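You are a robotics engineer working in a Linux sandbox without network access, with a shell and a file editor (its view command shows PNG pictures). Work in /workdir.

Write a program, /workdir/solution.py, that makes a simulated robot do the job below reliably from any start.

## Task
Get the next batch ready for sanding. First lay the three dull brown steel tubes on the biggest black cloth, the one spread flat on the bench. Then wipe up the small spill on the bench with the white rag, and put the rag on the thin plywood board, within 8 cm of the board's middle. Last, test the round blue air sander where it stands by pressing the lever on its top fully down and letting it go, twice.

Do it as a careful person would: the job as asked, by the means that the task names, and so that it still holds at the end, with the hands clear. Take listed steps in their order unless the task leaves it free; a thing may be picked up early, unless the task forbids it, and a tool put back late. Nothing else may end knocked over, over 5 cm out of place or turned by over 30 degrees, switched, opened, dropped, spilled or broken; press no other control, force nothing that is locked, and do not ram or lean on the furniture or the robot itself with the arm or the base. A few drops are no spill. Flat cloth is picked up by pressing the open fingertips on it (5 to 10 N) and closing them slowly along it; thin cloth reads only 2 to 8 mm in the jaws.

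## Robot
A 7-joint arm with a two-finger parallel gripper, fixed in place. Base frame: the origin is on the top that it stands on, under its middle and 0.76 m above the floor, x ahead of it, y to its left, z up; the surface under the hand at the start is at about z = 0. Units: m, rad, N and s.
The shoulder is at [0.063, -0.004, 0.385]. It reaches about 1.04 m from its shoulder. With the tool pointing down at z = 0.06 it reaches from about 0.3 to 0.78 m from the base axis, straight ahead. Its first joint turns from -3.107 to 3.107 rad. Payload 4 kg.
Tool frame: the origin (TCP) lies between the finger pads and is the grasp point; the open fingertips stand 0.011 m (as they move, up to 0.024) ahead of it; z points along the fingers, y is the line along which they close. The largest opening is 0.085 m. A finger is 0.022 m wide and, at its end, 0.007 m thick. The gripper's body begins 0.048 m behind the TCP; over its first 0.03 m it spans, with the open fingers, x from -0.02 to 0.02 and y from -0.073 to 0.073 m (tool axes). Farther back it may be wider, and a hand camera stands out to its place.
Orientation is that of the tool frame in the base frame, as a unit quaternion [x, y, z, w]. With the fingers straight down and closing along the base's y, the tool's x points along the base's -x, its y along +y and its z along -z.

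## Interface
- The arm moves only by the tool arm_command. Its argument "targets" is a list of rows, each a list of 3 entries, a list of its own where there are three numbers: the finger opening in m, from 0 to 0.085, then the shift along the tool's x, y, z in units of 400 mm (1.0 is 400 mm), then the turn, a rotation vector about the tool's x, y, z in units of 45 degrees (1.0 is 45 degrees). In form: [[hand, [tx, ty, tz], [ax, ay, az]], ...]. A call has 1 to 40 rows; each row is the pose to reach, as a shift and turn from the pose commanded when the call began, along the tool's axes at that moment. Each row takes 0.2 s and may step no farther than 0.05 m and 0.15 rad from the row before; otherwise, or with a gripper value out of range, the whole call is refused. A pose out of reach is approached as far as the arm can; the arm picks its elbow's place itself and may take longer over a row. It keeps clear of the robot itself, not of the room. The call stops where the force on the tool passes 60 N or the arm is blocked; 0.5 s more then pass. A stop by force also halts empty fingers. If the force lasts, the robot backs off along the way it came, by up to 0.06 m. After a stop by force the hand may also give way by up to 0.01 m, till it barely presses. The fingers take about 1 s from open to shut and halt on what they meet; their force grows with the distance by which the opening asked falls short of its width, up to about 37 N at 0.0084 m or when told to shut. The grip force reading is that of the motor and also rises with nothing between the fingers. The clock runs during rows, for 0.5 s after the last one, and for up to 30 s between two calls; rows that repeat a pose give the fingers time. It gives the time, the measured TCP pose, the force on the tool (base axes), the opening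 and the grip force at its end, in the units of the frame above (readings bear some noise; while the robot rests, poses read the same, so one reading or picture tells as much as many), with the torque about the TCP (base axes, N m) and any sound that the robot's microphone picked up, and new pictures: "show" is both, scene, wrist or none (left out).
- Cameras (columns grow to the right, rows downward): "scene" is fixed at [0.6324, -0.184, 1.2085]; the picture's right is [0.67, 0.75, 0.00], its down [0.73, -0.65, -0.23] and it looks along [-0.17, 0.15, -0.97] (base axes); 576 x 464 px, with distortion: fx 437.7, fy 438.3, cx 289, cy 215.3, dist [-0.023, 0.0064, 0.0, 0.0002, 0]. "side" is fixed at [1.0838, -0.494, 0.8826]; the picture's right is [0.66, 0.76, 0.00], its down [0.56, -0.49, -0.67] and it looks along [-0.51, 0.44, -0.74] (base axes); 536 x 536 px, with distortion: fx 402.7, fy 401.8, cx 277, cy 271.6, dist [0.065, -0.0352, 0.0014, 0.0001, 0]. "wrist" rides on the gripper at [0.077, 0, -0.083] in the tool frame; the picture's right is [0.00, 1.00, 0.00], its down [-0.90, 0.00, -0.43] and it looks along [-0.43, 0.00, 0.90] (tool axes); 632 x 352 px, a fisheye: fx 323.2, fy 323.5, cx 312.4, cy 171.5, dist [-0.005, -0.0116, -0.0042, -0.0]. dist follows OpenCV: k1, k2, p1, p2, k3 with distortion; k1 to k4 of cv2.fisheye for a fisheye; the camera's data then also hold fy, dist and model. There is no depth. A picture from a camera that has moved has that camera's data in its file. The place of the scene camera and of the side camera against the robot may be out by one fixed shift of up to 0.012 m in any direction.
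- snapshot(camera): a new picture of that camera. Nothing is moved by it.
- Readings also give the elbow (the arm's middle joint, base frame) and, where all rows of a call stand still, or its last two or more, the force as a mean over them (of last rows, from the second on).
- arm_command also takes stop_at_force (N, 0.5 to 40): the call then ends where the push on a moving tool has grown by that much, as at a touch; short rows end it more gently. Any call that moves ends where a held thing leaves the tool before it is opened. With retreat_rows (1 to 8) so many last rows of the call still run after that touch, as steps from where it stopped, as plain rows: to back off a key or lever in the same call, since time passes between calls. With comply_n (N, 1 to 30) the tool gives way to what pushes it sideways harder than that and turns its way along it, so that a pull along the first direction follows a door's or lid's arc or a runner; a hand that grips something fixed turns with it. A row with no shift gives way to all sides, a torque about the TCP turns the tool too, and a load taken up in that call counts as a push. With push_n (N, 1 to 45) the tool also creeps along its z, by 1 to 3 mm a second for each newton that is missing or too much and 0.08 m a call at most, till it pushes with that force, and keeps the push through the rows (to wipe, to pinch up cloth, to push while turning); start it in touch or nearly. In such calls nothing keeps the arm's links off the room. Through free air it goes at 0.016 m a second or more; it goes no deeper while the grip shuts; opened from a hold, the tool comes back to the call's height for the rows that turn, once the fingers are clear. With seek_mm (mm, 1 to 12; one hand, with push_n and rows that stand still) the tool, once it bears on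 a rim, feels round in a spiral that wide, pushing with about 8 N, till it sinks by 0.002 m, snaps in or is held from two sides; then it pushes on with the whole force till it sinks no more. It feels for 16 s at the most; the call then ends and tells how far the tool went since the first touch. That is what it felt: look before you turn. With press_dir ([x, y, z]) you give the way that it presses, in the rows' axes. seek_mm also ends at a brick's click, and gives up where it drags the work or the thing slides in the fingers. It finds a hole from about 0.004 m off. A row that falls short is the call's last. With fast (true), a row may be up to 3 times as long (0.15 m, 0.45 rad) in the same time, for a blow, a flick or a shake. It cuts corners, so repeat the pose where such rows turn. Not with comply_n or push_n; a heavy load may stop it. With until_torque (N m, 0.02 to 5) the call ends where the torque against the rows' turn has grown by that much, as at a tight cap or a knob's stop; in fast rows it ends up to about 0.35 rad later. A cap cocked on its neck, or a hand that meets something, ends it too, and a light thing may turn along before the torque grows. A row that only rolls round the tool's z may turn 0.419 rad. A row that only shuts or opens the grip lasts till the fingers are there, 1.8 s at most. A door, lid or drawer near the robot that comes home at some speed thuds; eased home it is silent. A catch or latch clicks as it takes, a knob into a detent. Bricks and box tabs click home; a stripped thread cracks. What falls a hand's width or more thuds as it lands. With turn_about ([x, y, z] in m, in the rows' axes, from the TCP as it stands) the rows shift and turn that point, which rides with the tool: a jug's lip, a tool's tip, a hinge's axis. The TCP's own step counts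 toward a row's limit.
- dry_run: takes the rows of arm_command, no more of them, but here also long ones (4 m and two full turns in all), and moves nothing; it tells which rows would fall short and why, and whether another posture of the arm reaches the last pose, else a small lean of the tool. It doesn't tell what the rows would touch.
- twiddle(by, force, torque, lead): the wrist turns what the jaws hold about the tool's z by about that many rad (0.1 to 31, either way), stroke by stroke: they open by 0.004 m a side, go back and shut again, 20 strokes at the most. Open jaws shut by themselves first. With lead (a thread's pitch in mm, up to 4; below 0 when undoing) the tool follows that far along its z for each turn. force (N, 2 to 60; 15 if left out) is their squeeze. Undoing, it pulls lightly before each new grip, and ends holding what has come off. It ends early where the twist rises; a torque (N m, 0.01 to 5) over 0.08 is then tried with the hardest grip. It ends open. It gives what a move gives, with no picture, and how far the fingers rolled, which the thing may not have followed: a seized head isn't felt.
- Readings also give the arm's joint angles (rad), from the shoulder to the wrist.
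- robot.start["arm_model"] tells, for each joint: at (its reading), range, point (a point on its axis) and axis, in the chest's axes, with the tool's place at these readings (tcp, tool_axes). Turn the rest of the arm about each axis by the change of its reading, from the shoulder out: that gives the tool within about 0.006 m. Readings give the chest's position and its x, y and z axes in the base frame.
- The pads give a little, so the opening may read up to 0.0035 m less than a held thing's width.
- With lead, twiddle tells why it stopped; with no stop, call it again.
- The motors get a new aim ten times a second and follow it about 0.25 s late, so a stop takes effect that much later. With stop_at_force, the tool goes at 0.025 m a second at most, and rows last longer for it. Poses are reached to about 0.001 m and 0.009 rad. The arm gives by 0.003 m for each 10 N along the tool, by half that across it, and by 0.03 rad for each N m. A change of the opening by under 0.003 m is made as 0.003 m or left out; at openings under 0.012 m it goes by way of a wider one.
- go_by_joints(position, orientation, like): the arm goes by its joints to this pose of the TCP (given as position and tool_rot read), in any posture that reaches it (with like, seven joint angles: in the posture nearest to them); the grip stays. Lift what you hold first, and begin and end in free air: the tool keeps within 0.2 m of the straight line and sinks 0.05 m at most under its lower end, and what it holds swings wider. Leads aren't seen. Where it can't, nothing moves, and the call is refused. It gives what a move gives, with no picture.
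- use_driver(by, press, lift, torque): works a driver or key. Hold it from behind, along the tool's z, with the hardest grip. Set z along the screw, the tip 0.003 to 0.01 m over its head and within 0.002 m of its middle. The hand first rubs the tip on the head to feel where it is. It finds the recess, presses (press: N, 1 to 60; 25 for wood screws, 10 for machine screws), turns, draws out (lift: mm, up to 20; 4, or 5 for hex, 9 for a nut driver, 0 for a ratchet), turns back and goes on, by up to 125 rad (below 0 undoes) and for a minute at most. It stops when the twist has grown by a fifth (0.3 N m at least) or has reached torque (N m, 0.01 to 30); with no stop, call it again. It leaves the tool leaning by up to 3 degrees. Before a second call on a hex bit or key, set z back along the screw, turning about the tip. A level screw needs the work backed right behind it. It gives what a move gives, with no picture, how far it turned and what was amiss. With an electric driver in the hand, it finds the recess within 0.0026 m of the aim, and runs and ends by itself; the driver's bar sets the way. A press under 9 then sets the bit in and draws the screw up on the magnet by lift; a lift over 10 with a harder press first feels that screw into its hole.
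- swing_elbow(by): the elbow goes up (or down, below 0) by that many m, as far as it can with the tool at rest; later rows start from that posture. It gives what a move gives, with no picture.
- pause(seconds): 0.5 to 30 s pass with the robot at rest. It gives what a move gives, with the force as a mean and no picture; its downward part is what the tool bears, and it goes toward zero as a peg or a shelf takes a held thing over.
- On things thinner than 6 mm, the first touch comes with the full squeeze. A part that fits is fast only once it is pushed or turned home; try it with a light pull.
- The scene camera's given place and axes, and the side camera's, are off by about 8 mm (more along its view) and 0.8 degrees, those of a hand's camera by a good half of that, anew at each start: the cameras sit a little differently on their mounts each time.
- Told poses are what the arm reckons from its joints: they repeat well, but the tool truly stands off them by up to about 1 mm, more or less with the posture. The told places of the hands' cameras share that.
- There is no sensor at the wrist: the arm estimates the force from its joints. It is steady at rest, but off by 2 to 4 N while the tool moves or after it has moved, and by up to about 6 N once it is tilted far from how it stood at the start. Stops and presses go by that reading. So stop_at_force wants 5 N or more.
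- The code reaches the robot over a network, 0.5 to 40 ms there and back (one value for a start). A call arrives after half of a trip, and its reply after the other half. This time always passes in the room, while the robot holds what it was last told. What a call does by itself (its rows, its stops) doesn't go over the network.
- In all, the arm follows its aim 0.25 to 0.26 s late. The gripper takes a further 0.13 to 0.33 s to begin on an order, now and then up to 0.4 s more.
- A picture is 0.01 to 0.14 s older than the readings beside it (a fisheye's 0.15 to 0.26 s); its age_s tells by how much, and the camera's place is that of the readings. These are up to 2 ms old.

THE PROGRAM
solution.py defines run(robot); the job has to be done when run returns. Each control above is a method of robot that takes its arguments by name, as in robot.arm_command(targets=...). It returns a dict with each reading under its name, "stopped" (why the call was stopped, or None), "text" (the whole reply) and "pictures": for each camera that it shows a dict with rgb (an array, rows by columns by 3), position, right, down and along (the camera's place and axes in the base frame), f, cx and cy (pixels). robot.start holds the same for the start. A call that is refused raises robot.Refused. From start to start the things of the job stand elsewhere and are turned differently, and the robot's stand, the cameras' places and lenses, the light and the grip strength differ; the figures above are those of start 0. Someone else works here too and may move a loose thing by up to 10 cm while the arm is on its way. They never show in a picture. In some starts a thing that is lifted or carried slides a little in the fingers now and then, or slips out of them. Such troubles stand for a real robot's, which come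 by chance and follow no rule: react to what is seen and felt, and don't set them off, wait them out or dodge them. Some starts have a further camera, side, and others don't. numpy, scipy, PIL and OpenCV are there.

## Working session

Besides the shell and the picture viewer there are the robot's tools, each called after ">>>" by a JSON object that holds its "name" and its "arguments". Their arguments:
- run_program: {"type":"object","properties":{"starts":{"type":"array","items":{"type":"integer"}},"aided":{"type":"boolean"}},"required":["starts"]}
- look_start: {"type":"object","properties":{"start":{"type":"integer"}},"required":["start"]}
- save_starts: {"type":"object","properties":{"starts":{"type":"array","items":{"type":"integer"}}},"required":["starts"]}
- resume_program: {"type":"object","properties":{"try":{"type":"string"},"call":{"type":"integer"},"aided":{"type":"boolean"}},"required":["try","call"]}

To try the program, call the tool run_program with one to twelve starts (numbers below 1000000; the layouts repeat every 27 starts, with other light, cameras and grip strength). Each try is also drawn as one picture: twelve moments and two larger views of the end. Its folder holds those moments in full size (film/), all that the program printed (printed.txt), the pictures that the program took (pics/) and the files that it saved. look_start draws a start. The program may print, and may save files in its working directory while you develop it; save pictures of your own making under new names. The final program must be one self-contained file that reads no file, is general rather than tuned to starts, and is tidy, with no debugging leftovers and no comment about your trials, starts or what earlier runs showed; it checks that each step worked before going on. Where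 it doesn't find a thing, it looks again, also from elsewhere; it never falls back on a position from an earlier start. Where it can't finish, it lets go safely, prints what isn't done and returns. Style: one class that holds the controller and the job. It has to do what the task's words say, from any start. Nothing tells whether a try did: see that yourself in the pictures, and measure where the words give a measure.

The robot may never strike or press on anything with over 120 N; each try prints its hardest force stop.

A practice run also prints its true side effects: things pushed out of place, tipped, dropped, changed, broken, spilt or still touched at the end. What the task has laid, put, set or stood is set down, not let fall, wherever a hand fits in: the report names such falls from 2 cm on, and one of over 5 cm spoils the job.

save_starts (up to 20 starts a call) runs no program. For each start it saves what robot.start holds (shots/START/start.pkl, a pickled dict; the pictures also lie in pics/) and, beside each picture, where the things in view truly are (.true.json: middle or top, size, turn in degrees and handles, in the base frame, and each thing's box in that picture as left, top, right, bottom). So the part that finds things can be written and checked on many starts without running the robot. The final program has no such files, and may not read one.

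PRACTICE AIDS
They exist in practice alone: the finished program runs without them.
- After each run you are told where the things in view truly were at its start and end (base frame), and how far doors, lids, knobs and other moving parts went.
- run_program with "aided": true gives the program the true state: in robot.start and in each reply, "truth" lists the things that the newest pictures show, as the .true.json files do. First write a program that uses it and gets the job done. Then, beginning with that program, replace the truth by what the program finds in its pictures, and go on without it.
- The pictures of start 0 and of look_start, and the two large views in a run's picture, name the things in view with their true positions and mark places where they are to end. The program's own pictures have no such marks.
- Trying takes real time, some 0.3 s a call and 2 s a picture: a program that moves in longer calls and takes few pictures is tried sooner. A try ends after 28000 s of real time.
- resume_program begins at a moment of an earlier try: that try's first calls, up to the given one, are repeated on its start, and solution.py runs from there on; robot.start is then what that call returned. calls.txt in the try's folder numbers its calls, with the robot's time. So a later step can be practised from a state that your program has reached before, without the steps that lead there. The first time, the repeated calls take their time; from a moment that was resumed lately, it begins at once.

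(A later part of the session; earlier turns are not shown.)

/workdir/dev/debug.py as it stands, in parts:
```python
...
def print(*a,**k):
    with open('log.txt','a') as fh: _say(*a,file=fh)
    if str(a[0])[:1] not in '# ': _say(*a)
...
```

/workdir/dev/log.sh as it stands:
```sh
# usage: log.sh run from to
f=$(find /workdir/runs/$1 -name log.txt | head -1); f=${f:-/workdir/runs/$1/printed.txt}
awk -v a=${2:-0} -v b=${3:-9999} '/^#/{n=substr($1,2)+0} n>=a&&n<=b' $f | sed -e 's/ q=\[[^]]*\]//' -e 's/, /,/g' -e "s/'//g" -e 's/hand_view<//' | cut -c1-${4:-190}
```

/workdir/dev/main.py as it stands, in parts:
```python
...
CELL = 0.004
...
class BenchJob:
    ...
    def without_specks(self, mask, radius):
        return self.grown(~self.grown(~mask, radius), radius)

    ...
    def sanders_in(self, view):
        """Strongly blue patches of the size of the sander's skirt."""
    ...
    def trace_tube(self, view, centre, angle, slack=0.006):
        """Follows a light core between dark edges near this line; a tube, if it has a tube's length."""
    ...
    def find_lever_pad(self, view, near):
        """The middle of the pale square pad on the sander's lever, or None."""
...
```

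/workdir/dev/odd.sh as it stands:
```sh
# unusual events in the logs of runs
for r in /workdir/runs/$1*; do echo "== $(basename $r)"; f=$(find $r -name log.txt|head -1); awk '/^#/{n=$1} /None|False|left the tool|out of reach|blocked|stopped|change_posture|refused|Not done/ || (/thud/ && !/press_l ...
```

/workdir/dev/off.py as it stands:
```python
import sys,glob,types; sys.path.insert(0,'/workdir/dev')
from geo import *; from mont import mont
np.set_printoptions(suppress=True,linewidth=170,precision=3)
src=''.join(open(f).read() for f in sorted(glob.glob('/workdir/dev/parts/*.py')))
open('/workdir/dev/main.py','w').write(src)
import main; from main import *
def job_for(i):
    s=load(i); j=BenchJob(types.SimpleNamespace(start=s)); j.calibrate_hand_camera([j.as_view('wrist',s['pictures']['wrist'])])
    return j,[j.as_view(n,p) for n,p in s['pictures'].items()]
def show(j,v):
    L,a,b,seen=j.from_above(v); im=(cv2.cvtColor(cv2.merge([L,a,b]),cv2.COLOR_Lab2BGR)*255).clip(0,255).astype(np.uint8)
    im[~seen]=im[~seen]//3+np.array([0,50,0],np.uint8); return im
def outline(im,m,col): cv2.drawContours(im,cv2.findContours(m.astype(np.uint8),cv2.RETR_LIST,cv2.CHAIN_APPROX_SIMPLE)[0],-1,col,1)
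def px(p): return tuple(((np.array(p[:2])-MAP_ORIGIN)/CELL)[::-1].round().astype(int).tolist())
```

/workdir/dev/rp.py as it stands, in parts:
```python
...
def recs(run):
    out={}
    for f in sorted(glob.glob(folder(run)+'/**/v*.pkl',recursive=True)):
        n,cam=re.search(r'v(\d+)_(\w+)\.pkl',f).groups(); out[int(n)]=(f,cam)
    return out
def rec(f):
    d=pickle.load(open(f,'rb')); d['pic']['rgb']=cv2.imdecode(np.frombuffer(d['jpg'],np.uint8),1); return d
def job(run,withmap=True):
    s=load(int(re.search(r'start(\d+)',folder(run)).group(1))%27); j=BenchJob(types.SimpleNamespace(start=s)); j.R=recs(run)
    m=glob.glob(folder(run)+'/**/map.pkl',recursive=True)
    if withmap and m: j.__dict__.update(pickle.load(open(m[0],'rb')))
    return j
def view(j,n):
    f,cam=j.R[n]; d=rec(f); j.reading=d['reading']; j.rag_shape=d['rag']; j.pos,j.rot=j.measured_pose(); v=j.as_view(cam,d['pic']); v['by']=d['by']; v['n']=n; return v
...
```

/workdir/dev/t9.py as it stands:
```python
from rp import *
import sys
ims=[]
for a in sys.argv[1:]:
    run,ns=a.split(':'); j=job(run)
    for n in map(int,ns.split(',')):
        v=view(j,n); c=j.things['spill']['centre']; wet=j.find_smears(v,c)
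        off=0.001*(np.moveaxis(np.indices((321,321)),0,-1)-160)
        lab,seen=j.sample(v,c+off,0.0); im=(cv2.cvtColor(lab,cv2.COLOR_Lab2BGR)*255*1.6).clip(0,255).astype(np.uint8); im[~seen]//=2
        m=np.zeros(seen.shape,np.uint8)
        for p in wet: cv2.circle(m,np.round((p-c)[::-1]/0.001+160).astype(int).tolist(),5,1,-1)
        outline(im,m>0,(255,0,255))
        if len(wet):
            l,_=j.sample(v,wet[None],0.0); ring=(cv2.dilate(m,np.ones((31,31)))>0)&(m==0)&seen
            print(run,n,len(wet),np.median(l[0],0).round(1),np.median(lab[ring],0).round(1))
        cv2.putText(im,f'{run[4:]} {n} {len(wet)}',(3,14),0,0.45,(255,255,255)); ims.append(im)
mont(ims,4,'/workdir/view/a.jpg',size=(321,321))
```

```bash
cd /workdir; bash dev/odd.sh 012 | grep -v "plan_grasp" | cut -c1-170
```

```text
== 012_start44
#64    TRUTH white rag [0.382,0.152,0.012] None
#66    TRUTH white rag [0.361,0.105,0.012] None
#73    TRUTH white rag [0.357,0.109,0.01] None
#75    TRUTH white rag [0.36,0.111,0.031] None
#76    TRUTH white rag [0.367,0.105,0.145] None
#77    TRUTH white rag [0.477,-0.032,0.143] None
#78    TRUTH white rag [0.46,-0.033,0.015] None
#80    TRUTH white rag [0.441,-0.033,0.011] None
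#81    TRUTH white rag [0.439,-0.047,0.012] None
#82    TRUTH white rag [0.425,-0.034,0.011] None
#83    TRUTH white rag [0.438,-0.032,0.144] None
#85    TRUTH white rag [0.323,-0.027,0.174] None
#88    TRUTH white rag [0.564,-0.06,0.172] None
#90    TRUTH white rag [0.793,-0.155,0.141] None
#93    TRUTH white rag [0.804,-0.156,0.024] None
#96    TRUTH white rag [0.813,-0.158,0.024] None
#116    TRUTH sander lever [0.28,-0.221,0.1] None
== 012_start45
#78    TRUTH white rag [0.383,0.147,0.011] None
#80    TRUTH white rag [0.379,0.088,0.011] None
#81    TRUTH white rag [0.375,0.096,0.01] None
#89    TRUTH white rag [0.379,0.101,0.031] None
#90    TRUTH white rag [0.395,0.095,0.143] None
#91    TRUTH white rag [0.478,-0.03,0.142] None
#92    TRUTH white rag [0.474,-0.031,0.019] None
#94    TRUTH white rag [0.438,-0.033,0.014] None
#95    TRUTH white rag [0.435,-0.046,0.013] None
#96    TRUTH white rag [0.421,-0.032,0.013] None
#97    TRUTH white rag [0.443,-0.031,0.143] None
#99    TRUTH white rag [0.628,-0.026,0.175] None
#102    TRUTH white rag [0.594,-0.03,0.173] None
#104    TRUTH white rag [0.824,-0.123,0.145] None
#107    TRUTH white rag [0.828,-0.127,0.024] None
#110    TRUTH white rag [0.818,-0.123,0.021] None
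#129    TRUTH sander lever [0.279,-0.221,0.1] None
== 012_start46
#64    TRUTH white rag [0.51,-0.3,0.011] None
#66    TRUTH white rag [0.547,-0.253,0.01] None
#67    TRUTH white rag [0.546,-0.259,0.01] None
#75    TRUTH white rag [0.543,-0.256,0.03] None
#76    TRUTH white rag [0.533,-0.241,0.14] None
#77    TRUTH white rag [0.65,-0.146,0.138] None
#78    TRUTH white rag [0.631,-0.138,0.014] None
#80    TRUTH white rag [0.605,-0.136,0.01] None
#81    TRUTH white rag [0.601,-0.15,0.01] None
#82    TRUTH white rag [0.59,-0.137,0.01] None
#83    TRUTH white rag [0.609,-0.145,0.142] None
#85    TRUTH white rag [0.489,-0.03,0.171] None
#88    TRUTH white rag [0.452,0.253,0.17] None
#90    TRUTH white rag [0.557,0.159,0.138] None
#93    TRUTH white rag [0.564,0.161,0.024] None
#96    TRUTH white rag [0.579,0.17,0.021] None
#110    > find sander None
#121    TRUTH sander lever [0.843,-0.106,0.1] None
== 012_start47
#64    TRUTH white rag [0.342,0.133,0.012] None
#66    TRUTH white rag [0.383,0.098,0.011] None
#67    TRUTH white rag [0.374,0.1,0.01] None
#75    TRUTH white rag [0.376,0.105,0.032] None
#76    TRUTH white rag [0.39,0.114,0.138] None
#77    TRUTH white rag [0.558,0.037,0.138] None
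#78    TRUTH white rag [0.545,0.025,0.014] None
#80    TRUTH white rag [0.518,0.023,0.01] None
#81    TRUTH white rag [0.518,0.008,0.01] None
#82    TRUTH white rag [0.504,0.018,0.01] None
#83    TRUTH white rag [0.515,0.031,0.136] None
#85    TRUTH white rag [0.645,0.177,0.166] None
#88    TRUTH white rag [0.692,-0.162,0.166] None
#90    TRUTH white rag [0.797,0.071,0.135] None
#93    TRUTH white rag [0.795,0.07,0.027] None
#96    TRUTH white rag [0.802,0.063,0.025] None
#110    > find sander None
#119    TRUTH sander lever [0.53,-0.206,0.101] None
== 012_start48
#64    TRUTH white rag [0.51,-0.295,0.012] None
#66    TRUTH white rag [0.544,-0.245,0.01] None
#67    TRUTH white rag [0.544,-0.251,0.01] None
#75    TRUTH white rag [0.542,-0.249,0.03] None
#76    TRUTH white rag [0.534,-0.239,0.137] None
#77    TRUTH white rag [0.654,-0.154,0.136] None
#78    TRUTH white rag [0.663,-0.165,0.014] None
#80    TRUTH white rag [0.637,-0.164,0.011] None
#81    TRUTH white rag [0.632,-0.178,0.011] None
#82    TRUTH white rag [0.623,-0.163,0.011] None
#83    TRUTH white rag [0.616,-0.152,0.137] None
#85    TRUTH white rag [0.713,-0.253,0.168] None
#88    TRUTH white rag [0.361,0.27,0.168] None
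#90    TRUTH white rag [0.536,0.092,0.138] None
#93    TRUTH white rag [0.538,0.08,0.024] None
#96    TRUTH white rag [0.539,0.072,0.019] None
#110    > find sander None
#115    > find sander None
#120    > find sander None
#129    TRUTH sander lever [0.843,-0.106,0.1] None
== 012_start49
#88    TRUTH white rag [0.513,-0.294,0.012] None
#90    TRUTH white rag [0.56,-0.254,0.012] None
#91    TRUTH white rag [0.553,-0.259,0.01] None
#99    TRUTH white rag [0.545,-0.26,0.026] None
#100    TRUTH white rag [0.534,-0.244,0.137] None
#101    TRUTH white rag [0.652,-0.154,0.136] None
#102    TRUTH white rag [0.667,-0.168,0.016] None
#104    TRUTH white rag [0.638,-0.167,0.015] None
#105    TRUTH white rag [0.631,-0.18,0.015] None
#106    TRUTH white rag [0.622,-0.166,0.015] None
#107    TRUTH white rag [0.611,-0.151,0.135] None
#109    TRUTH white rag [0.705,-0.246,0.165] None
#112    TRUTH white rag [0.423,0.285,0.166] None
#114    TRUTH white rag [0.563,0.159,0.134] None
#117    TRUTH white rag [0.579,0.167,0.023] None
#161    > find_lever_pad  None
#166    > find_lever_pad  None
#171    > find_lever_pad  None
#176    > find_lever_pad  None
#181    > find_lever_pad  None
#182 Not done: pressing the sander's lever twice
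== 012_start50
#90    TRUTH white rag [0.286,0.094,0.011] None
#92    TRUTH white rag [0.322,0.037,0.011] None
#93    TRUTH white rag [0.316,0.042,0.01] None
#100    TRUTH white rag [0.322,0.043,0.014] None
#101    TRUTH white rag [0.325,0.045,0.033] None
#102    TRUTH white rag [0.339,0.048,0.146] None
#103    TRUTH white rag [0.377,-0.087,0.145] None
#104    TRUTH white rag [0.391,-0.082,0.015] None
#106    TRUTH white rag [0.369,-0.077,0.013] None
#107    TRUTH white rag [0.364,-0.093,0.013] None
#108    TRUTH white rag [0.356,-0.077,0.013] None
#109    TRUTH white rag [0.34,-0.079,0.15] None
#111    TRUTH white rag [0.518,0.003,0.177] None
#114    TRUTH white rag [0.336,-0.113,0.178] None
#116    TRUTH white rag [0.57,-0.219,0.145] None
#119    TRUTH white rag [0.565,-0.228,0.023] None
#122    TRUTH white rag [0.563,-0.239,0.021] None
#136    TRUTH white rag [0.556,-0.243,0.02] None
#137    TRUTH white rag [0.554,-0.244,0.048] None
#138    TRUTH white rag [0.554,-0.245,0.166] None
#139    TRUTH white rag [0.35,0.055,0.134] None
#140    TRUTH white rag [0.343,0.06,0.026] None
#142    TRUTH white rag [0.331,0.064,0.02] None
#143    TRUTH white rag [0.329,0.052,0.018] None
#144    TRUTH white rag [0.316,0.063,0.018] None
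#145    TRUTH white rag [0.31,0.047,0.143] None
#147    TRUTH white rag [0.311,0.042,0.17] None
#150    TRUTH white rag [0.369,-0.376,0.163] None
#152    TRUTH white rag [0.549,-0.221,0.132] None
#155    TRUTH white rag [0.546,-0.218,0.028] None
#158    TRUTH white rag [0.539,-0.219,0.027] None
#176    TRUTH sander lever [0.179,-0.271,0.101] None
== 012_start51
#64    TRUTH white rag [0.284,0.1,0.011] None
#66    TRUTH white rag [0.309,0.045,0.011] None
#75    TRUTH white rag [0.316,0.049,0.034] None
#76    TRUTH white rag [0.333,0.048,0.137] None
#77    TRUTH white rag [0.38,-0.09,0.137] None
#78    TRUTH white rag [0.387,-0.083,0.014] None
#80    TRUTH white rag [0.359,-0.079,0.01] None
#81    TRUTH white rag [0.354,-0.093,0.01] None
#82    TRUTH white rag [0.345,-0.078,0.01] None
#83    TRUTH white rag [0.346,-0.081,0.146] None
#85    TRUTH white rag [0.476,-0.02,0.173] None
#87    TRUTH white rag [0.321,-0.01,0.143] None
#88    TRUTH white rag [0.325,-0.008,0.018] None
#90    TRUTH white rag [0.3,-0.009,0.014] None
#91    TRUTH white rag [0.299,-0.025,0.014] None
#92    TRUTH white rag [0.287,-0.012,0.014] None
#93    TRUTH white rag [0.283,-0.01,0.15] None
#95    TRUTH white rag [0.433,-0.309,0.174] None
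#98    TRUTH white rag [0.386,-0.081,0.173] None
#100    TRUTH white rag [0.563,-0.263,0.143] None
#103    TRUTH white rag [0.563,-0.273,0.025] None
#106    TRUTH white rag [0.558,-0.287,0.021] None
#125    TRUTH sander lever [0.179,-0.271,0.1] None
== 012_start52
#64    TRUTH white rag [0.291,0.102,0.012] None
#66    TRUTH white rag [0.324,0.058,0.011] None
#73    TRUTH white rag [0.318,0.062,0.009] None
#74    TRUTH white rag [0.314,0.072,0.009] None
#75    TRUTH white rag [0.32,0.074,0.028] None
#76    TRUTH white rag [0.338,0.075,0.135] None
#77    TRUTH white rag [0.378,-0.078,0.134] None
#78    TRUTH white rag [0.35,-0.08,0.012] None
#80    TRUTH white rag [0.324,-0.077,0.009] None
#81    TRUTH white rag [0.318,-0.091,0.009] None
#82    TRUTH white rag [0.309,-0.075,0.009] None
#83    TRUTH white rag [0.339,-0.072,0.133] None
#85    TRUTH white rag [0.473,-0.01,0.161] None
#88    TRUTH white rag [0.749,-0.17,0.162] None
#90    TRUTH white rag [0.579,-0.253,0.131] None
#93    TRUTH white rag [0.581,-0.253,0.023] None
#96    TRUTH white rag [0.585,-0.245,0.02] None
#116    TRUTH sander lever [0.18,-0.271,0.098] None
== 012_start53
#90    TRUTH white rag [0.291,0.097,0.011] None
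#92    TRUTH white rag [0.33,0.042,0.011] None
#99    TRUTH white rag [0.326,0.046,0.009] None
#100    TRUTH white rag [0.336,0.044,0.013] None
#101    TRUTH white rag [0.339,0.044,0.036] None
#102    TRUTH white rag [0.349,0.045,0.152] None
#103    TRUTH white rag [0.374,-0.089,0.153] None
#104    TRUTH white rag [0.362,-0.093,0.015] None
#106    TRUTH white rag [0.336,-0.089,0.011] None
#107    TRUTH white rag [0.331,-0.104,0.011] None
#108    TRUTH white rag [0.322,-0.088,0.011] None
#109    TRUTH white rag [0.339,-0.081,0.152] None
#111    TRUTH white rag [0.468,-0.018,0.18] None
#114    TRUTH white rag [0.743,-0.218,0.18] None
#116    TRUTH white rag [0.592,-0.218,0.15] None
#119    TRUTH white rag [0.578,-0.22,0.022] None
#122    TRUTH white rag [0.573,-0.215,0.018] None
#142    TRUTH sander lever [0.18,-0.271,0.1] None
== 012_start54
#90    TRUTH white rag [0.286,0.098,0.01] None
#92    TRUTH white rag [0.325,0.038,0.011] None
#93    TRUTH white rag [0.321,0.043,0.01] None
#100    TRUTH white rag [0.328,0.045,0.01] None
#101    TRUTH white rag [0.328,0.044,0.033] None
#102    TRUTH white rag [0.334,0.043,0.148] None
#103    TRUTH white rag [0.367,-0.089,0.149] None
#104    TRUTH white rag [0.358,-0.092,0.014] None
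#106    TRUTH white rag [0.333,-0.087,0.01] None
#107    TRUTH white rag [0.327,-0.102,0.01] None
#108    TRUTH white rag [0.319,-0.087,0.01] None
#109    TRUTH white rag [0.332,-0.085,0.145] None
#111    TRUTH white rag [0.507,-0.001,0.174] None
#114    TRUTH white rag [0.449,-0.106,0.174] None
#116    TRUTH white rag [0.687,-0.201,0.144] None
#119    TRUTH white rag [0.684,-0.204,0.023] None
#122    TRUTH white rag [0.672,-0.201,0.022] None
#141    TRUTH sander lever [0.179,-0.271,0.1] None
== 012_start55
#90    TRUTH white rag [0.379,0.099,0.012] None
#92    TRUTH white rag [0.385,0.043,0.011] None
#99    TRUTH white rag [0.38,0.046,0.009] None
#101    TRUTH white rag [0.385,0.053,0.026] None
#102    TRUTH white rag [0.401,0.049,0.135] None
#103    TRUTH white rag [0.477,-0.086,0.135] None
#104    TRUTH white rag [0.498,-0.086,0.013] None
#106    TRUTH white rag [0.475,-0.083,0.01] None
#107    TRUTH white rag [0.471,-0.098,0.009] None
#108    TRUTH white rag [0.461,-0.084,0.009] None
#109    TRUTH white rag [0.442,-0.081,0.138] None
#111    TRUTH white rag [0.627,-0.076,0.166] None
#114    TRUTH white rag [0.575,-0.102,0.166] None
#116    TRUTH white rag [0.813,-0.195,0.135] None
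#119    TRUTH white rag [0.83,-0.2,0.022] None
#122    TRUTH white rag [0.822,-0.197,0.021] None
#136    > find sander None
#141    > find sander None
#146    > find sander None
#155    TRUTH sander lever [0.28,-0.271,0.098] None
```

```bash
cd /workdir && bash dev/log.sh 012_start49 13 70 150 | grep -v "look \|sight_along\|plan_grasp"
```

```text
#13 travel<approach_tube t=23.5 p=[0.4211,-0.0381,0.1937] F=[-0.2,0.6,-0.3] w=0.0851 
   TRUTH tube stand [0.569,0.371,0.038] 45.0
#15 travel<approach_tube t=25.5 p=[0.4162,-0.0337,0.064] F=[0.7,0.6,-1.0] w=0.0283 
#17 grip_tube<move_tube t=26.5 p=[0.4176,-0.033,0.0412] F=[-0.8,1.5,-0.6] w=0.0283 
#18 glide<touch t=28.4 p=[0.4181,-0.0328,0.0237] F=[0.4,0.1,0.5] w=0.0283 [touch]
#19 grip_tube<move_tube t=30.7 p=[0.4171,-0.0329,0.0252] F=[0.0,-0.3,-0.5] w=0.0123 
   > grip_tube  True
   TRUTH dull steel tube [0.213,-0.33,0.046] 130.0
#20 move_tube<lay_tubes t=35.3 p=[0.2114,-0.3284,0.0649] F=[-0.5,0.7,-1.1] w=0.0123 
   TRUTH dull steel tube [0.213,-0.33,0.007] 130.0
#21 glide<touch t=38.3 p=[0.212,-0.3284,0.0264] F=[0.3,0.5,1.5] w=0.0123 [touch]
#22 move_tube<lay_tubes t=40.2 p=[0.2112,-0.328,0.0265] F=[0.6,0.4,0.7] w=0.0276 
#23 travel<look_for_tubes t=42.8 p=[0.2301,-0.3694,0.3451] F=[-1.2,-0.1,-1.5] w=0.0851 
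   > update_tubes  [[0.1622,0.2593,153.5,0.4],[0.4159,0.038,134.7,0.6],[0.2102,-0.3325,129.8,0.5]]
#27 travel<approach_tube t=48.3 p=[0.4149,0.0384,0.1943] F=[-0.1,-1.0,-0.2] w=0.0851 
#29 travel<approach_tube t=50.2 p=[0.4106,0.0419,0.0639] F=[-0.6,-1.4,0.1] w=0.0276 
#31 grip_tube<move_tube t=51.2 p=[0.411,0.0424,0.0412] F=[-0.3,-0.2,-0.5] w=0.0276 
#32 glide<touch t=53.1 p=[0.4111,0.0424,0.0239] F=[-0.3,-0.2,1.9] w=0.0276 [touch]
#33 grip_tube<move_tube t=55.8 p=[0.4113,0.0426,0.0257] F=[-0.5,0.5,1.2] w=0.0123 
   > grip_tube  True
   TRUTH dull steel tube [0.249,-0.305,0.045] 130.0
#34 move_tube<lay_tubes t=60.6 p=[0.248,-0.3034,0.0646] F=[0.8,0.1,-1.7] w=0.0123 
   TRUTH dull steel tube [0.25,-0.305,0.007] 130.0
#35 glide<touch t=63.6 p=[0.2487,-0.3042,0.0266] F=[-0.5,-0.8,0.9] w=0.0123 [touch]
#36 move_tube<lay_tubes t=65.7 p=[0.2485,-0.304,0.0266] F=[0.1,-0.5,-1.1] w=0.0283 
#37 travel<look_for_tubes t=68.3 p=[0.2728,-0.3431,0.345] F=[-0.1,0.1,0.1] w=0.0851 
   > update_tubes  [[0.1622,0.2593,153.5,0.4],[0.248,-0.309,129.8,0.6]]
#41 travel<approach_tube t=75.3 p=[0.2152,0.2325,0.1849] F=[0.3,0.0,0.5] w=0.0851 
#43 travel<approach_tube t=77.3 p=[0.1813,0.2508,0.0618] F=[0.5,-0.2,0.6] w=0.0283 
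#45 grip_tube<move_tube t=78.3 p=[0.1726,0.257,0.0415] F=[0.2,0.4,-0.4] w=0.0283 
#46 glide<touch t=80.2 p=[0.165,0.261,0.0261] F=[0.0,-0.6,0.5] w=0.0283 [touch]
#47 grip_tube<move_tube t=82.6 p=[0.1664,0.2598,0.0275] F=[-0.3,-0.9,-0.5] w=0.0123 
   > grip_tube  True
   TRUTH dull steel tube [0.214,-0.342,0.045] 130.0
#48 move_tube<lay_tubes t=91.1 p=[0.2185,-0.3469,0.0673] F=[0.2,1.0,-1.0] w=0.0123 
   TRUTH dull steel tube [0.214,-0.343,0.017] 130.0
#49 glide<touch t=93.6 p=[0.2186,-0.348,0.0397] F=[0.4,0.0,1.2] w=0.0123 [touch]
   TRUTH dull steel tube [0.209,-0.346,0.007] 130.0
#50 move_tube<lay_tubes t=95.5 p=[0.2178,-0.3471,0.0398] F=[0.7,-0.2,-0.3] w=0.0283 
#51 travel<look_for_tubes t=97.9 p=[0.2294,-0.3785,0.3459] F=[0.0,-0.9,-0.3] w=0.0851 
   > update_tubes  [[0.2475,-0.3094,129.9,0.6],[0.215,-0.3367,129.8,0.4]]
#55 travel<survey t=101.9 p=[0.1423,-0.4857,0.4753] F=[0.9,0.2,0.5] w=0.0851 
#59 travel<survey t=105.0 p=[0.5583,-0.3396,0.4768] F=[-0.5,0.2,0.2] w=0.0851 
#63 travel<survey t=107.3 p=[0.4834,-0.0852,0.4701] F=[-0.1,-0.5,-0.5] w=0.0851 
#67 travel<survey t=110.2 p=[0.7645,0.1076,0.4696] F=[-1.0,-0.6,-0.5] w=0.0851 
```

```bash
cd /workdir/dev && sed -i 's#/None|False#!/TRUTH|plan_grasp/ \&\& /None|False#' odd.sh && bash log.sh 012_start49 155 167 150; cat sv.py; ls ../runs/012_start49 | grep "v03[89]\|v040\|v05[234]"; python3 sv.py 3 012_start49:38,39,40,53,159,161
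```

```text
#155 look all_views<survey<lay_tubes
   > update_tubes  [[0.2511,-0.3056,129.9,0.6],[0.2146,-0.3279,130.1,0.4],[0.2133,-0.3498,129.9,0.4]]
   > lay_tubes  True
#157 travel<inspect t=262.7 p=[0.8007,-0.1011,0.2777] F=[-0.7,-0.4,-0.7] w=0.0851 
#158 look inspect<hover_over_lever
   > find sander {centre: [0.8371,-0.1146],whole: 1.0,area: 0.0088,score: 1.7915}
#159 look hover_over_lever<test_sander
   > find_lever_pad  [0.8339,-0.1158]
#160 travel<hover_over_lever t=264.3 p=[0.8149,-0.1112,0.1842] F=[-0.1,-0.4,-1.2] w=0.0 
#161 look hover_over_lever<test_sander
   > find_lever_pad  None
#162 travel<inspect t=266.5 p=[0.8116,-0.1108,0.2777] F=[-0.4,-0.3,-0.4] w=0.0851 
#163 look inspect<hover_over_lever
   > find sander {centre: [0.844,-0.131],whole: 1.0,area: 0.0054,score: 1.7382}
#164 look hover_over_lever<test_sander
   > find_lever_pad  [0.8325,-0.116]
#165 travel<hover_over_lever t=268.1 p=[0.8133,-0.1131,0.184] F=[0.4,-0.4,-0.5] w=0.0 
#166 look hover_over_lever<test_sander
   > find_lever_pad  None
#167 travel<inspect t=269.5 p=[0.8105,-0.1246,0.2776] F=[0.1,-0.9,-0.4] w=0.0808 
from rp import *
# usage: sv.py cols run:n,n,n ...
ims=[];labs=[]
for a in sys.argv[2:]:
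    r,ns=a.split(':'); R=recs(r)
    for n in ns.split(','): ims.append(rec(R[int(n)][0])['pic']['rgb'][...,::-1].copy()); labs.append(f'{r}:{n}')
mont(ims,int(sys.argv[1]),'/workdir/view/a.jpg',labels=labs)
v038_scene.pkl
v039_wrist.pkl
v040_side.pkl
v052_scene.pkl
v053_wrist.pkl
v054_side.pkl
```

View /workdir/view/a.jpg

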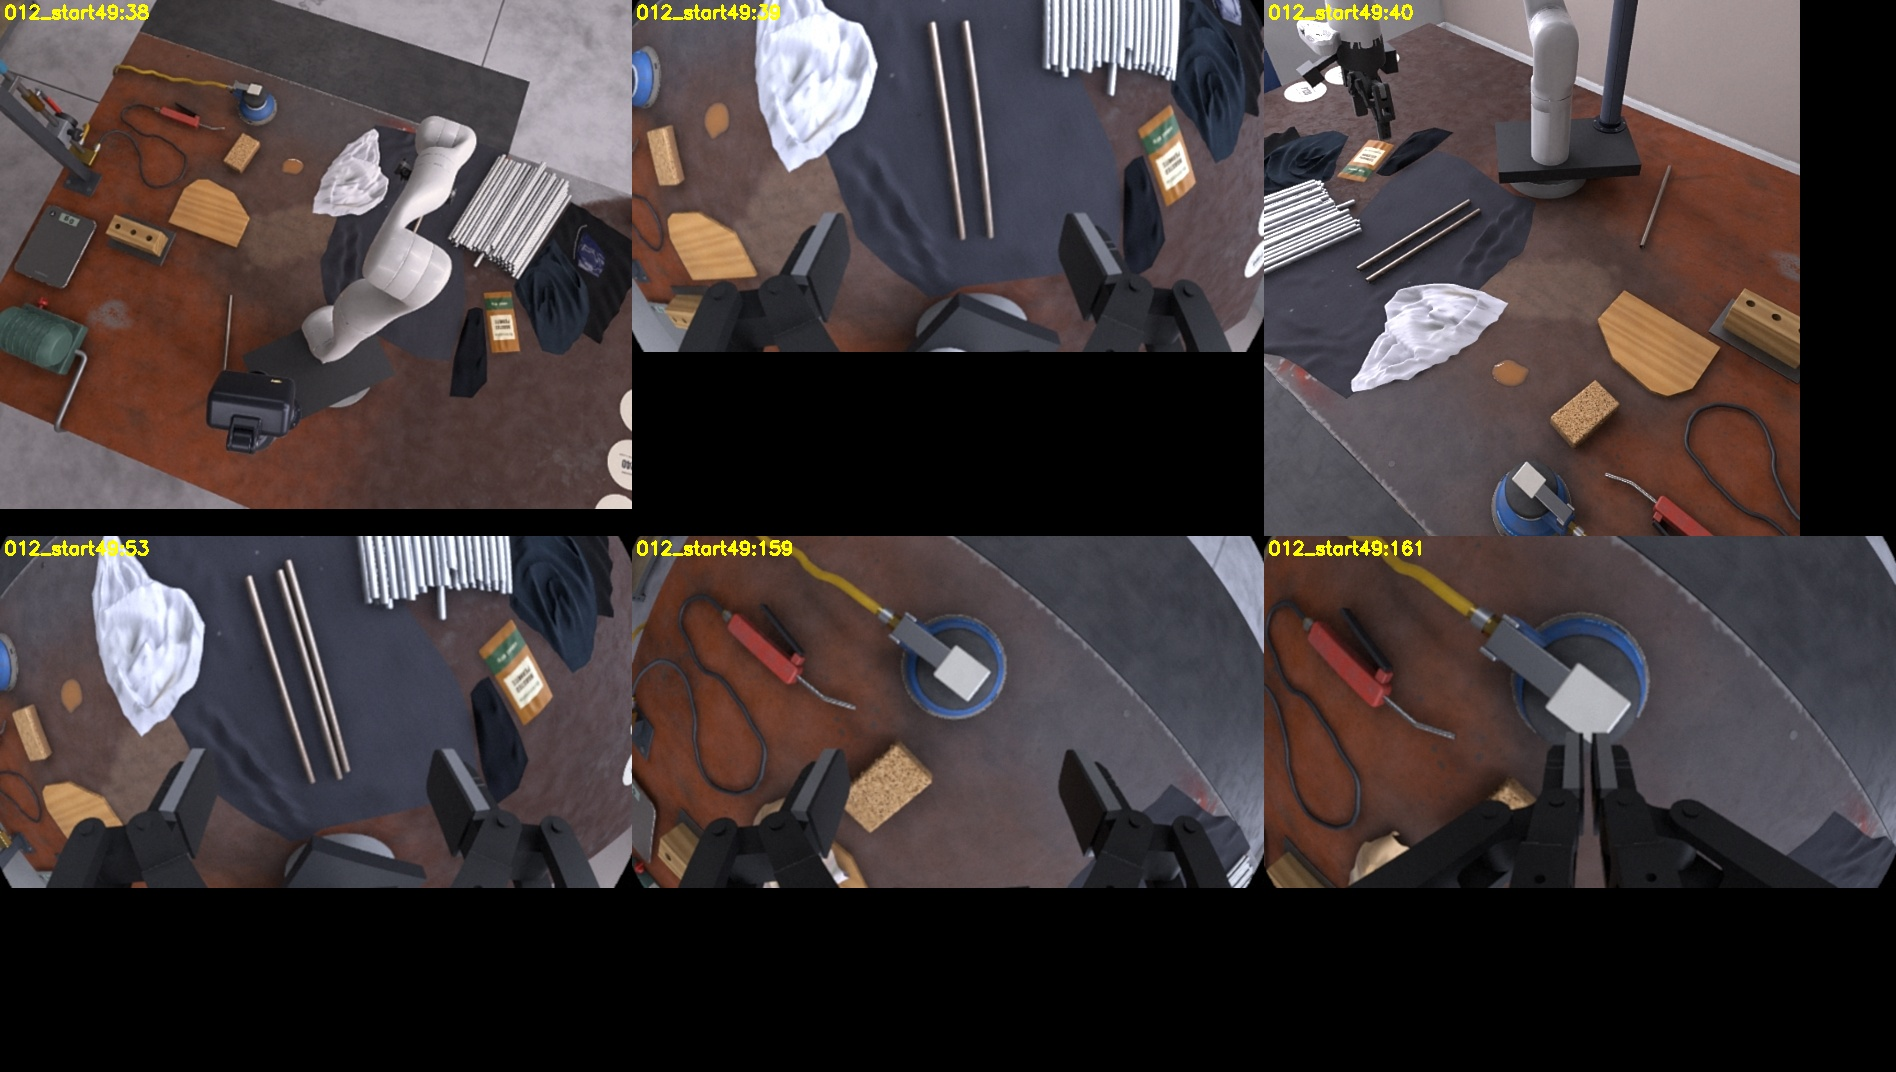

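```bash
cd /workdir/dev && cat > t11.py <<'E'
from rp import *
import sys
def spy(fn,names,cond=lambda l,r:True):
    out=[]
    def tr(fr,ev,arg):
        if fr.f_code.co_name!=fn: return None
        def loc(fr,ev,arg):
            if ev=='return' and cond(fr.f_locals,arg): out.append((dict(fr.f_locals),arg))
            return loc
        return loc
    sys.settrace(tr); return out
if __name__=='__main__':
    j=job('012_start49')
    for n in (39,40,53):
        v=view(j,n)
        for c in ([0.213,-0.33],[0.25,-0.305]):
            o=spy('trace_tube',0); r=j.trace_tube(v,np.array(c),np.radians(130),0.009); sys.settrace(None); l=o[0][0]
            print(n,c,r and round(r['score'],2),l['centre'],'body',l['body'].sum(),l['present'][l['body']].mean(),{k:np.round(l.get(k,-9),2) for k in('overrun','red','yellow','sides','score')})
    for n in (159,161):
        v=view(j,n); o=spy('find_lever_pad',0); r=j.find_lever_pad(v,np.array([0.8339,-0.1158])); sys.settrace(None); l=o[0][0]
        print(n,r,l['blue'].sum(),l['plateau'].max() if 'plateau' in l else None,l['depth'].max() if 'depth' in l else None)
    for run,n in (('012_start46',110),('012_start47',110),('012_start48',110),('012_start48',115),('012_start55',136),('012_start55',141)):
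        j=job(run); v=view(j,n); o=spy('sanders_in',0); r=j.sanders_in(v); sys.settrace(None); l=o[0][0]
        near=np.linalg.norm(j.grid-j.things['sander']['centre'],axis=-1)<0.12
        print(run,n,len(r),(l['blue']&near).sum()*CELL**2,(j.without_specks(l['blue'],0.004)&near).sum()*CELL**2)
E
python3 t11.py; grep -h -B1 "find_smears" ../runs/012_start5[01]/log.txt | cut -c1-100; python3 t9.py 012_start50:112,129,148 012_start51:86,96
```

```text
39 [0.213, -0.33] None [ 0.211 -0.331] body 154 1.0 {'overrun': array([0., 0.]), 'red': np.float32(4.11), 'yellow': np.float32(-0.77), 'sides': np.float64(5.08), 'score': np.float64(0.0)}
39 [0.25, -0.305] None [ 0.248 -0.307] body 154 1.0 {'overrun': array([0., 0.]), 'red': np.float32(4.23), 'yellow': np.float32(0.87), 'sides': np.float64(3.16), 'score': np.float64(0.1)}
40 [0.213, -0.33] None [ 0.21  -0.333] body 154 1.0 {'overrun': array([0., 0.]), 'red': np.float32(3.92), 'yellow': np.float32(1.36), 'sides': np.float64(11.64), 'score': np.float64(0.14)}
40 [0.25, -0.305] 0.48 [ 0.247 -0.308] body 154 1.0 {'overrun': array([0., 0.]), 'red': np.float32(4.73), 'yellow': np.float32(2.87), 'sides': np.float64(7.35), 'score': np.float64(0.48)}
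53 [0.213, -0.33] None [ 0.212 -0.331] body 154 1.0 {'overrun': array([0., 0.]), 'red': np.float32(3.81), 'yellow': np.float32(-0.4), 'sides': np.float64(20.39), 'score': np.float64(0.0)}
53 [0.25, -0.305] None [ 0.247 -0.308] body 154 1.0 {'overrun': array([0., 0.]), 'red': np.float32(4.09), 'yellow': np.float32(0.63), 'sides': np.float64(2.29), 'score': np.float64(0.04)}
159 [ 0.834 -0.116] 1550 73.30147 0.015556349186104046
161 None 690 36.326317 None
012_start46 110 0 0.001008 7.999999999999999e-05
012_start47 110 0 0.0012959999999999998 0.0007199999999999999
012_start48 110 0 0.001696 0.00015999999999999999
012_start48 115 0 0.001712 0.000416
012_start55 136 0 0.001568 0.001472
012_start55 141 0 0.001552 0.0014399999999999999
#113 look hand_view<look_past_rag<wipe_spill
   > find_smears  []
--
#130 look hand_view<check_work<run
   > find_smears  arr(89, 2)
--
#149 look hand_view<look_past_rag<wipe_spill
   > find_smears  []
--
#166 look hand_view<check_work<run
   > find_smears  []
--
#87 look hand_view<look_past_rag<wipe_spill
   > find_smears  arr(50, 2)
--
#97 look hand_view<look_past_rag<wipe_spill
   > find_smears  []
--
#114 look hand_view<check_work<run
   > find_smears  []Traceback (most recent call last):
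  File "/workdir/dev/t9.py", line 7, in <module>
    v=view(j,n); c=j.things['spill']['centre']; wet=j.find_smears(v,c)
  File "/workdir/dev/rp.py", line 17, in view
    f,cam=j.R[n]; d=rec(f); j.reading=d['reading']; j.rag_shape=d['rag']; j.pos,j.rot=j.measured_pose(); v=j.as_view(cam,d['pic']); v['by']=d['by']; v['n']=n; return v
          ~~~^^^
KeyError: 112
```

```bash
cd /workdir/dev && python3 t9.py 012_start50:113,130,149,166 012_start51:87,97,114; cat > t12.py <<'E'
from rp import *
for run in sorted(glob.glob('/workdir/runs/01[012]_*')):
    R=recs(run); out={}
    for n,(f,cam) in R.items():
        if n>12 and n not in (24,25,26): continue
        rgb=rec(f)['pic']['rgb']; lab=cv2.cvtColor(cv2.blur(rgb,(3,3)).astype(np.float32)/255,cv2.COLOR_RGB2Lab).reshape(-1,3)
        m=(lab[:,0]>62)&(lab[:,0]<90)&(np.hypot(lab[:,1]-1,lab[:,2]+4)<14)
        out.setdefault(cam,[]).append('%d/%d/%d'%(np.percentile(lab[:,0],50),*np.median(lab[m],0)[1:].round()))
    print(run[-7:],' | '.join(k[:2]+' '+' '.join(v) for k,v in out.items()))
E
python3 t12.py
```

```text
012_start50 130 91 [46.2  8.8 13.7] [35.9  6.5  5.7]
012_start51 87 42 [45.6  6.5  8. ] [34.6  5.2  2.1]
start11 sc 36/1/-8 35/1/-8 35/1/-8 35/1/-8 | wr 38/2/-5 35/2/-4 39/2/-5 33/2/-4 | si 34/0/-3 33/0/-3 34/0/-2 34/0/-3
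_start2 sc 30/1/0 32/1/0 32/1/0 31/1/0 | wr 42/4/1 38/3/0 37/2/0 34/2/0 | si 32/1/1 31/0/-1 31/0/-1 31/0/0
_start5 sc 31/2/-2 33/2/-2 32/2/-2 32/2/-2 | wr 33/1/-3 30/1/-3 30/1/-3 27/1/-3 | si 31/-1/-3 31/-2/-3 31/-2/-3 32/-2/-4
_start9 sc 26/2/-7 26/2/-8 26/2/-8 26/2/-8 | wr 34/2/-7 27/2/-7 31/1/-7 26/1/-6 | si 26/3/-6 27/3/-4 26/3/-4 27/3/-5
start28 sc 30/2/-6 32/1/-6 31/1/-6 30/2/-6 | wr 40/1/-9 37/1/-7 36/2/-9 32/1/-9 | si 35/1/-4 35/1/-3 35/1/-4 35/1/-4
start30 sc 33/2/-1 35/2/-1 34/2/0 33/2/-1 | wr 27/2/-2 30/2/-2 28/2/-2 28/2/-2 | si 35/3/1 35/2/1 35/2/1 34/3/1
start31 sc 34/1/-2 35/1/-2 36/1/-2 34/1/-2 | wr 32/1/-3 32/1/-3 30/1/-2 28/1/-3 | si 34/0/-1 34/0/0 34/0/0 34/0/-1
start33 sc 30/1/6 31/1/6 30/1/5 31/1/6 | wr 33/2/-6 35/2/-5 33/2/-5 29/2/-5 | si 33/1/-7 33/1/-7 37/1/-6 37/1/-6
start34 sc 31/1/-4 32/1/-4 32/1/-4 32/1/-3 | wr 34/1/-2 32/1/-3 35/0/-3 31/0/-2 | si 28/2/-3 28/2/-3 28/2/-3 28/2/-3
start35 sc 34/-1/-6 36/-1/-6 35/-2/-5 34/-1/-6 | wr 35/1/-3 32/1/-3 33/1/-2 29/0/-3 | si 34/-2/0 34/-2/0 34/-2/0 34/-2/0
start37 sc 32/0/-8 32/0/-8 32/0/-8 32/0/-8 | wr 33/1/-6 31/1/-6 31/1/-6 25/1/-5 | si 37/0/-2 37/0/-2 37/0/-3 37/0/-2
start39 sc 29/4/-1 29/4/-1 29/4/-2 29/4/-2 | wr 32/3/-3 29/3/-4 25/2/-3 28/3/-4 | si 33/5/6 32/4/4 33/5/6 33/5/6
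start40 sc 31/0/-1 32/0/-1 31/0/-1 31/0/-1 | wr 33/3/-4 34/2/-4 36/2/-5 33/2/-5 | si 40/1/0 40/1/0 39/1/0 40/1/1
start41 sc 32/2/0 32/2/0 31/2/0 32/2/0 | wr 30/0/-4 28/1/-5 28/1/-4 24/0/-4 | si 31/0/-1 31/0/-1 32/0/-1 31/0/0
start42 sc 29/2/-5 30/1/-5 29/1/-4 30/2/-5 | wr 35/1/-3 38/1/-3 37/0/-4 34/0/-3 | si 33/1/-2 33/1/-2 33/1/-2 33/1/-2
start43 sc 31/1/-1 31/1/-1 31/1/-1 31/1/-1 | wr 38/0/-7 32/0/-6 36/0/-5 30/0/-6 | si 20/-1/-2 20/-1/-3 20/-1/-3 20/-1/-2
start44 sc 30/0/-8 30/0/-8 30/0/-8 30/0/-8 | wr 30/1/-6 30/1/-6 33/1/-5 29/1/-6 | si 38/2/-1 38/2/-1 38/2/-1 38/2/0
start45 sc 35/3/-1 37/3/-1 36/3/-1 36/3/-1 | wr 27/1/-2 32/1/-2 31/2/-1 30/1/-2 | si 36/4/5 35/4/4 35/4/5 35/4/5
start46 sc 29/2/-2 29/2/-2 29/2/-2 29/2/-2 | wr 29/2/-1 30/2/-1 31/3/0 31/3/-1 | si 28/3/2 28/4/8 28/4/8 28/3/4
start47 sc 33/1/-5 34/1/-4 31/1/-4 32/1/-5 | wr 32/0/-3 41/1/-4 39/1/-5 32/0/-4 | si 38/1/-7 38/1/-7 38/1/-7 38/1/-7
start48 sc 28/1/-6 29/1/-5 29/1/-5 28/1/-6 | wr 29/0/-4 31/1/-5 34/2/-5 27/1/-6 | si 36/0/-2 36/0/-1 37/0/-1 36/0/-2
start49 sc 28/4/-3 28/4/-3 28/4/-3 28/4/-3 | wr 27/2/-10 29/3/-11 31/3/-10 26/3/-12 | si 32/4/-3 32/4/-4 33/4/-3 32/4/-3
start50 sc 35/0/-4 36/0/-4 35/0/-5 35/0/-5 | wr 40/1/-4 36/1/-3 38/1/-3 35/1/-3 | si 30/0/-4 30/0/-4 31/0/-4 30/0/-4
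start51 sc 37/5/-3 38/5/-3 38/5/-3 37/5/-3 | wr 39/1/-7 39/1/-5 39/2/-6 36/1/-6 | si 43/2/-1 43/3/-1 43/3/-1 43/2/-1
start52 sc 29/1/-4 29/1/-4 29/1/-4 29/1/-4 | wr 33/2/-2 35/2/-2 35/2/-3 32/2/-3 | si 33/1/0 33/1/0 33/1/0 33/1/0
start53 sc 33/3/-5 34/3/-5 36/2/-5 35/2/-5 | wr 35/2/-7 32/1/-6 33/1/-7 33/1/-7 | si 35/1/-6 35/1/-6 34/1/-6 35/1/-6
start54 sc 28/2/1 29/2/0 28/2/0 28/2/0 | wr 32/2/-2 35/1/-2 34/1/-2 28/1/-2 | si 37/2/5 37/2/5 37/2/5 37/2/5
start55 sc 34/2/-3 34/2/-3 34/2/-2 34/2/-3 | wr 31/0/-3 31/0/-4 30/0/-3 30/0/-3 | si 34/2/-3 34/2/-3 34/2/-3 34/2/-3
```

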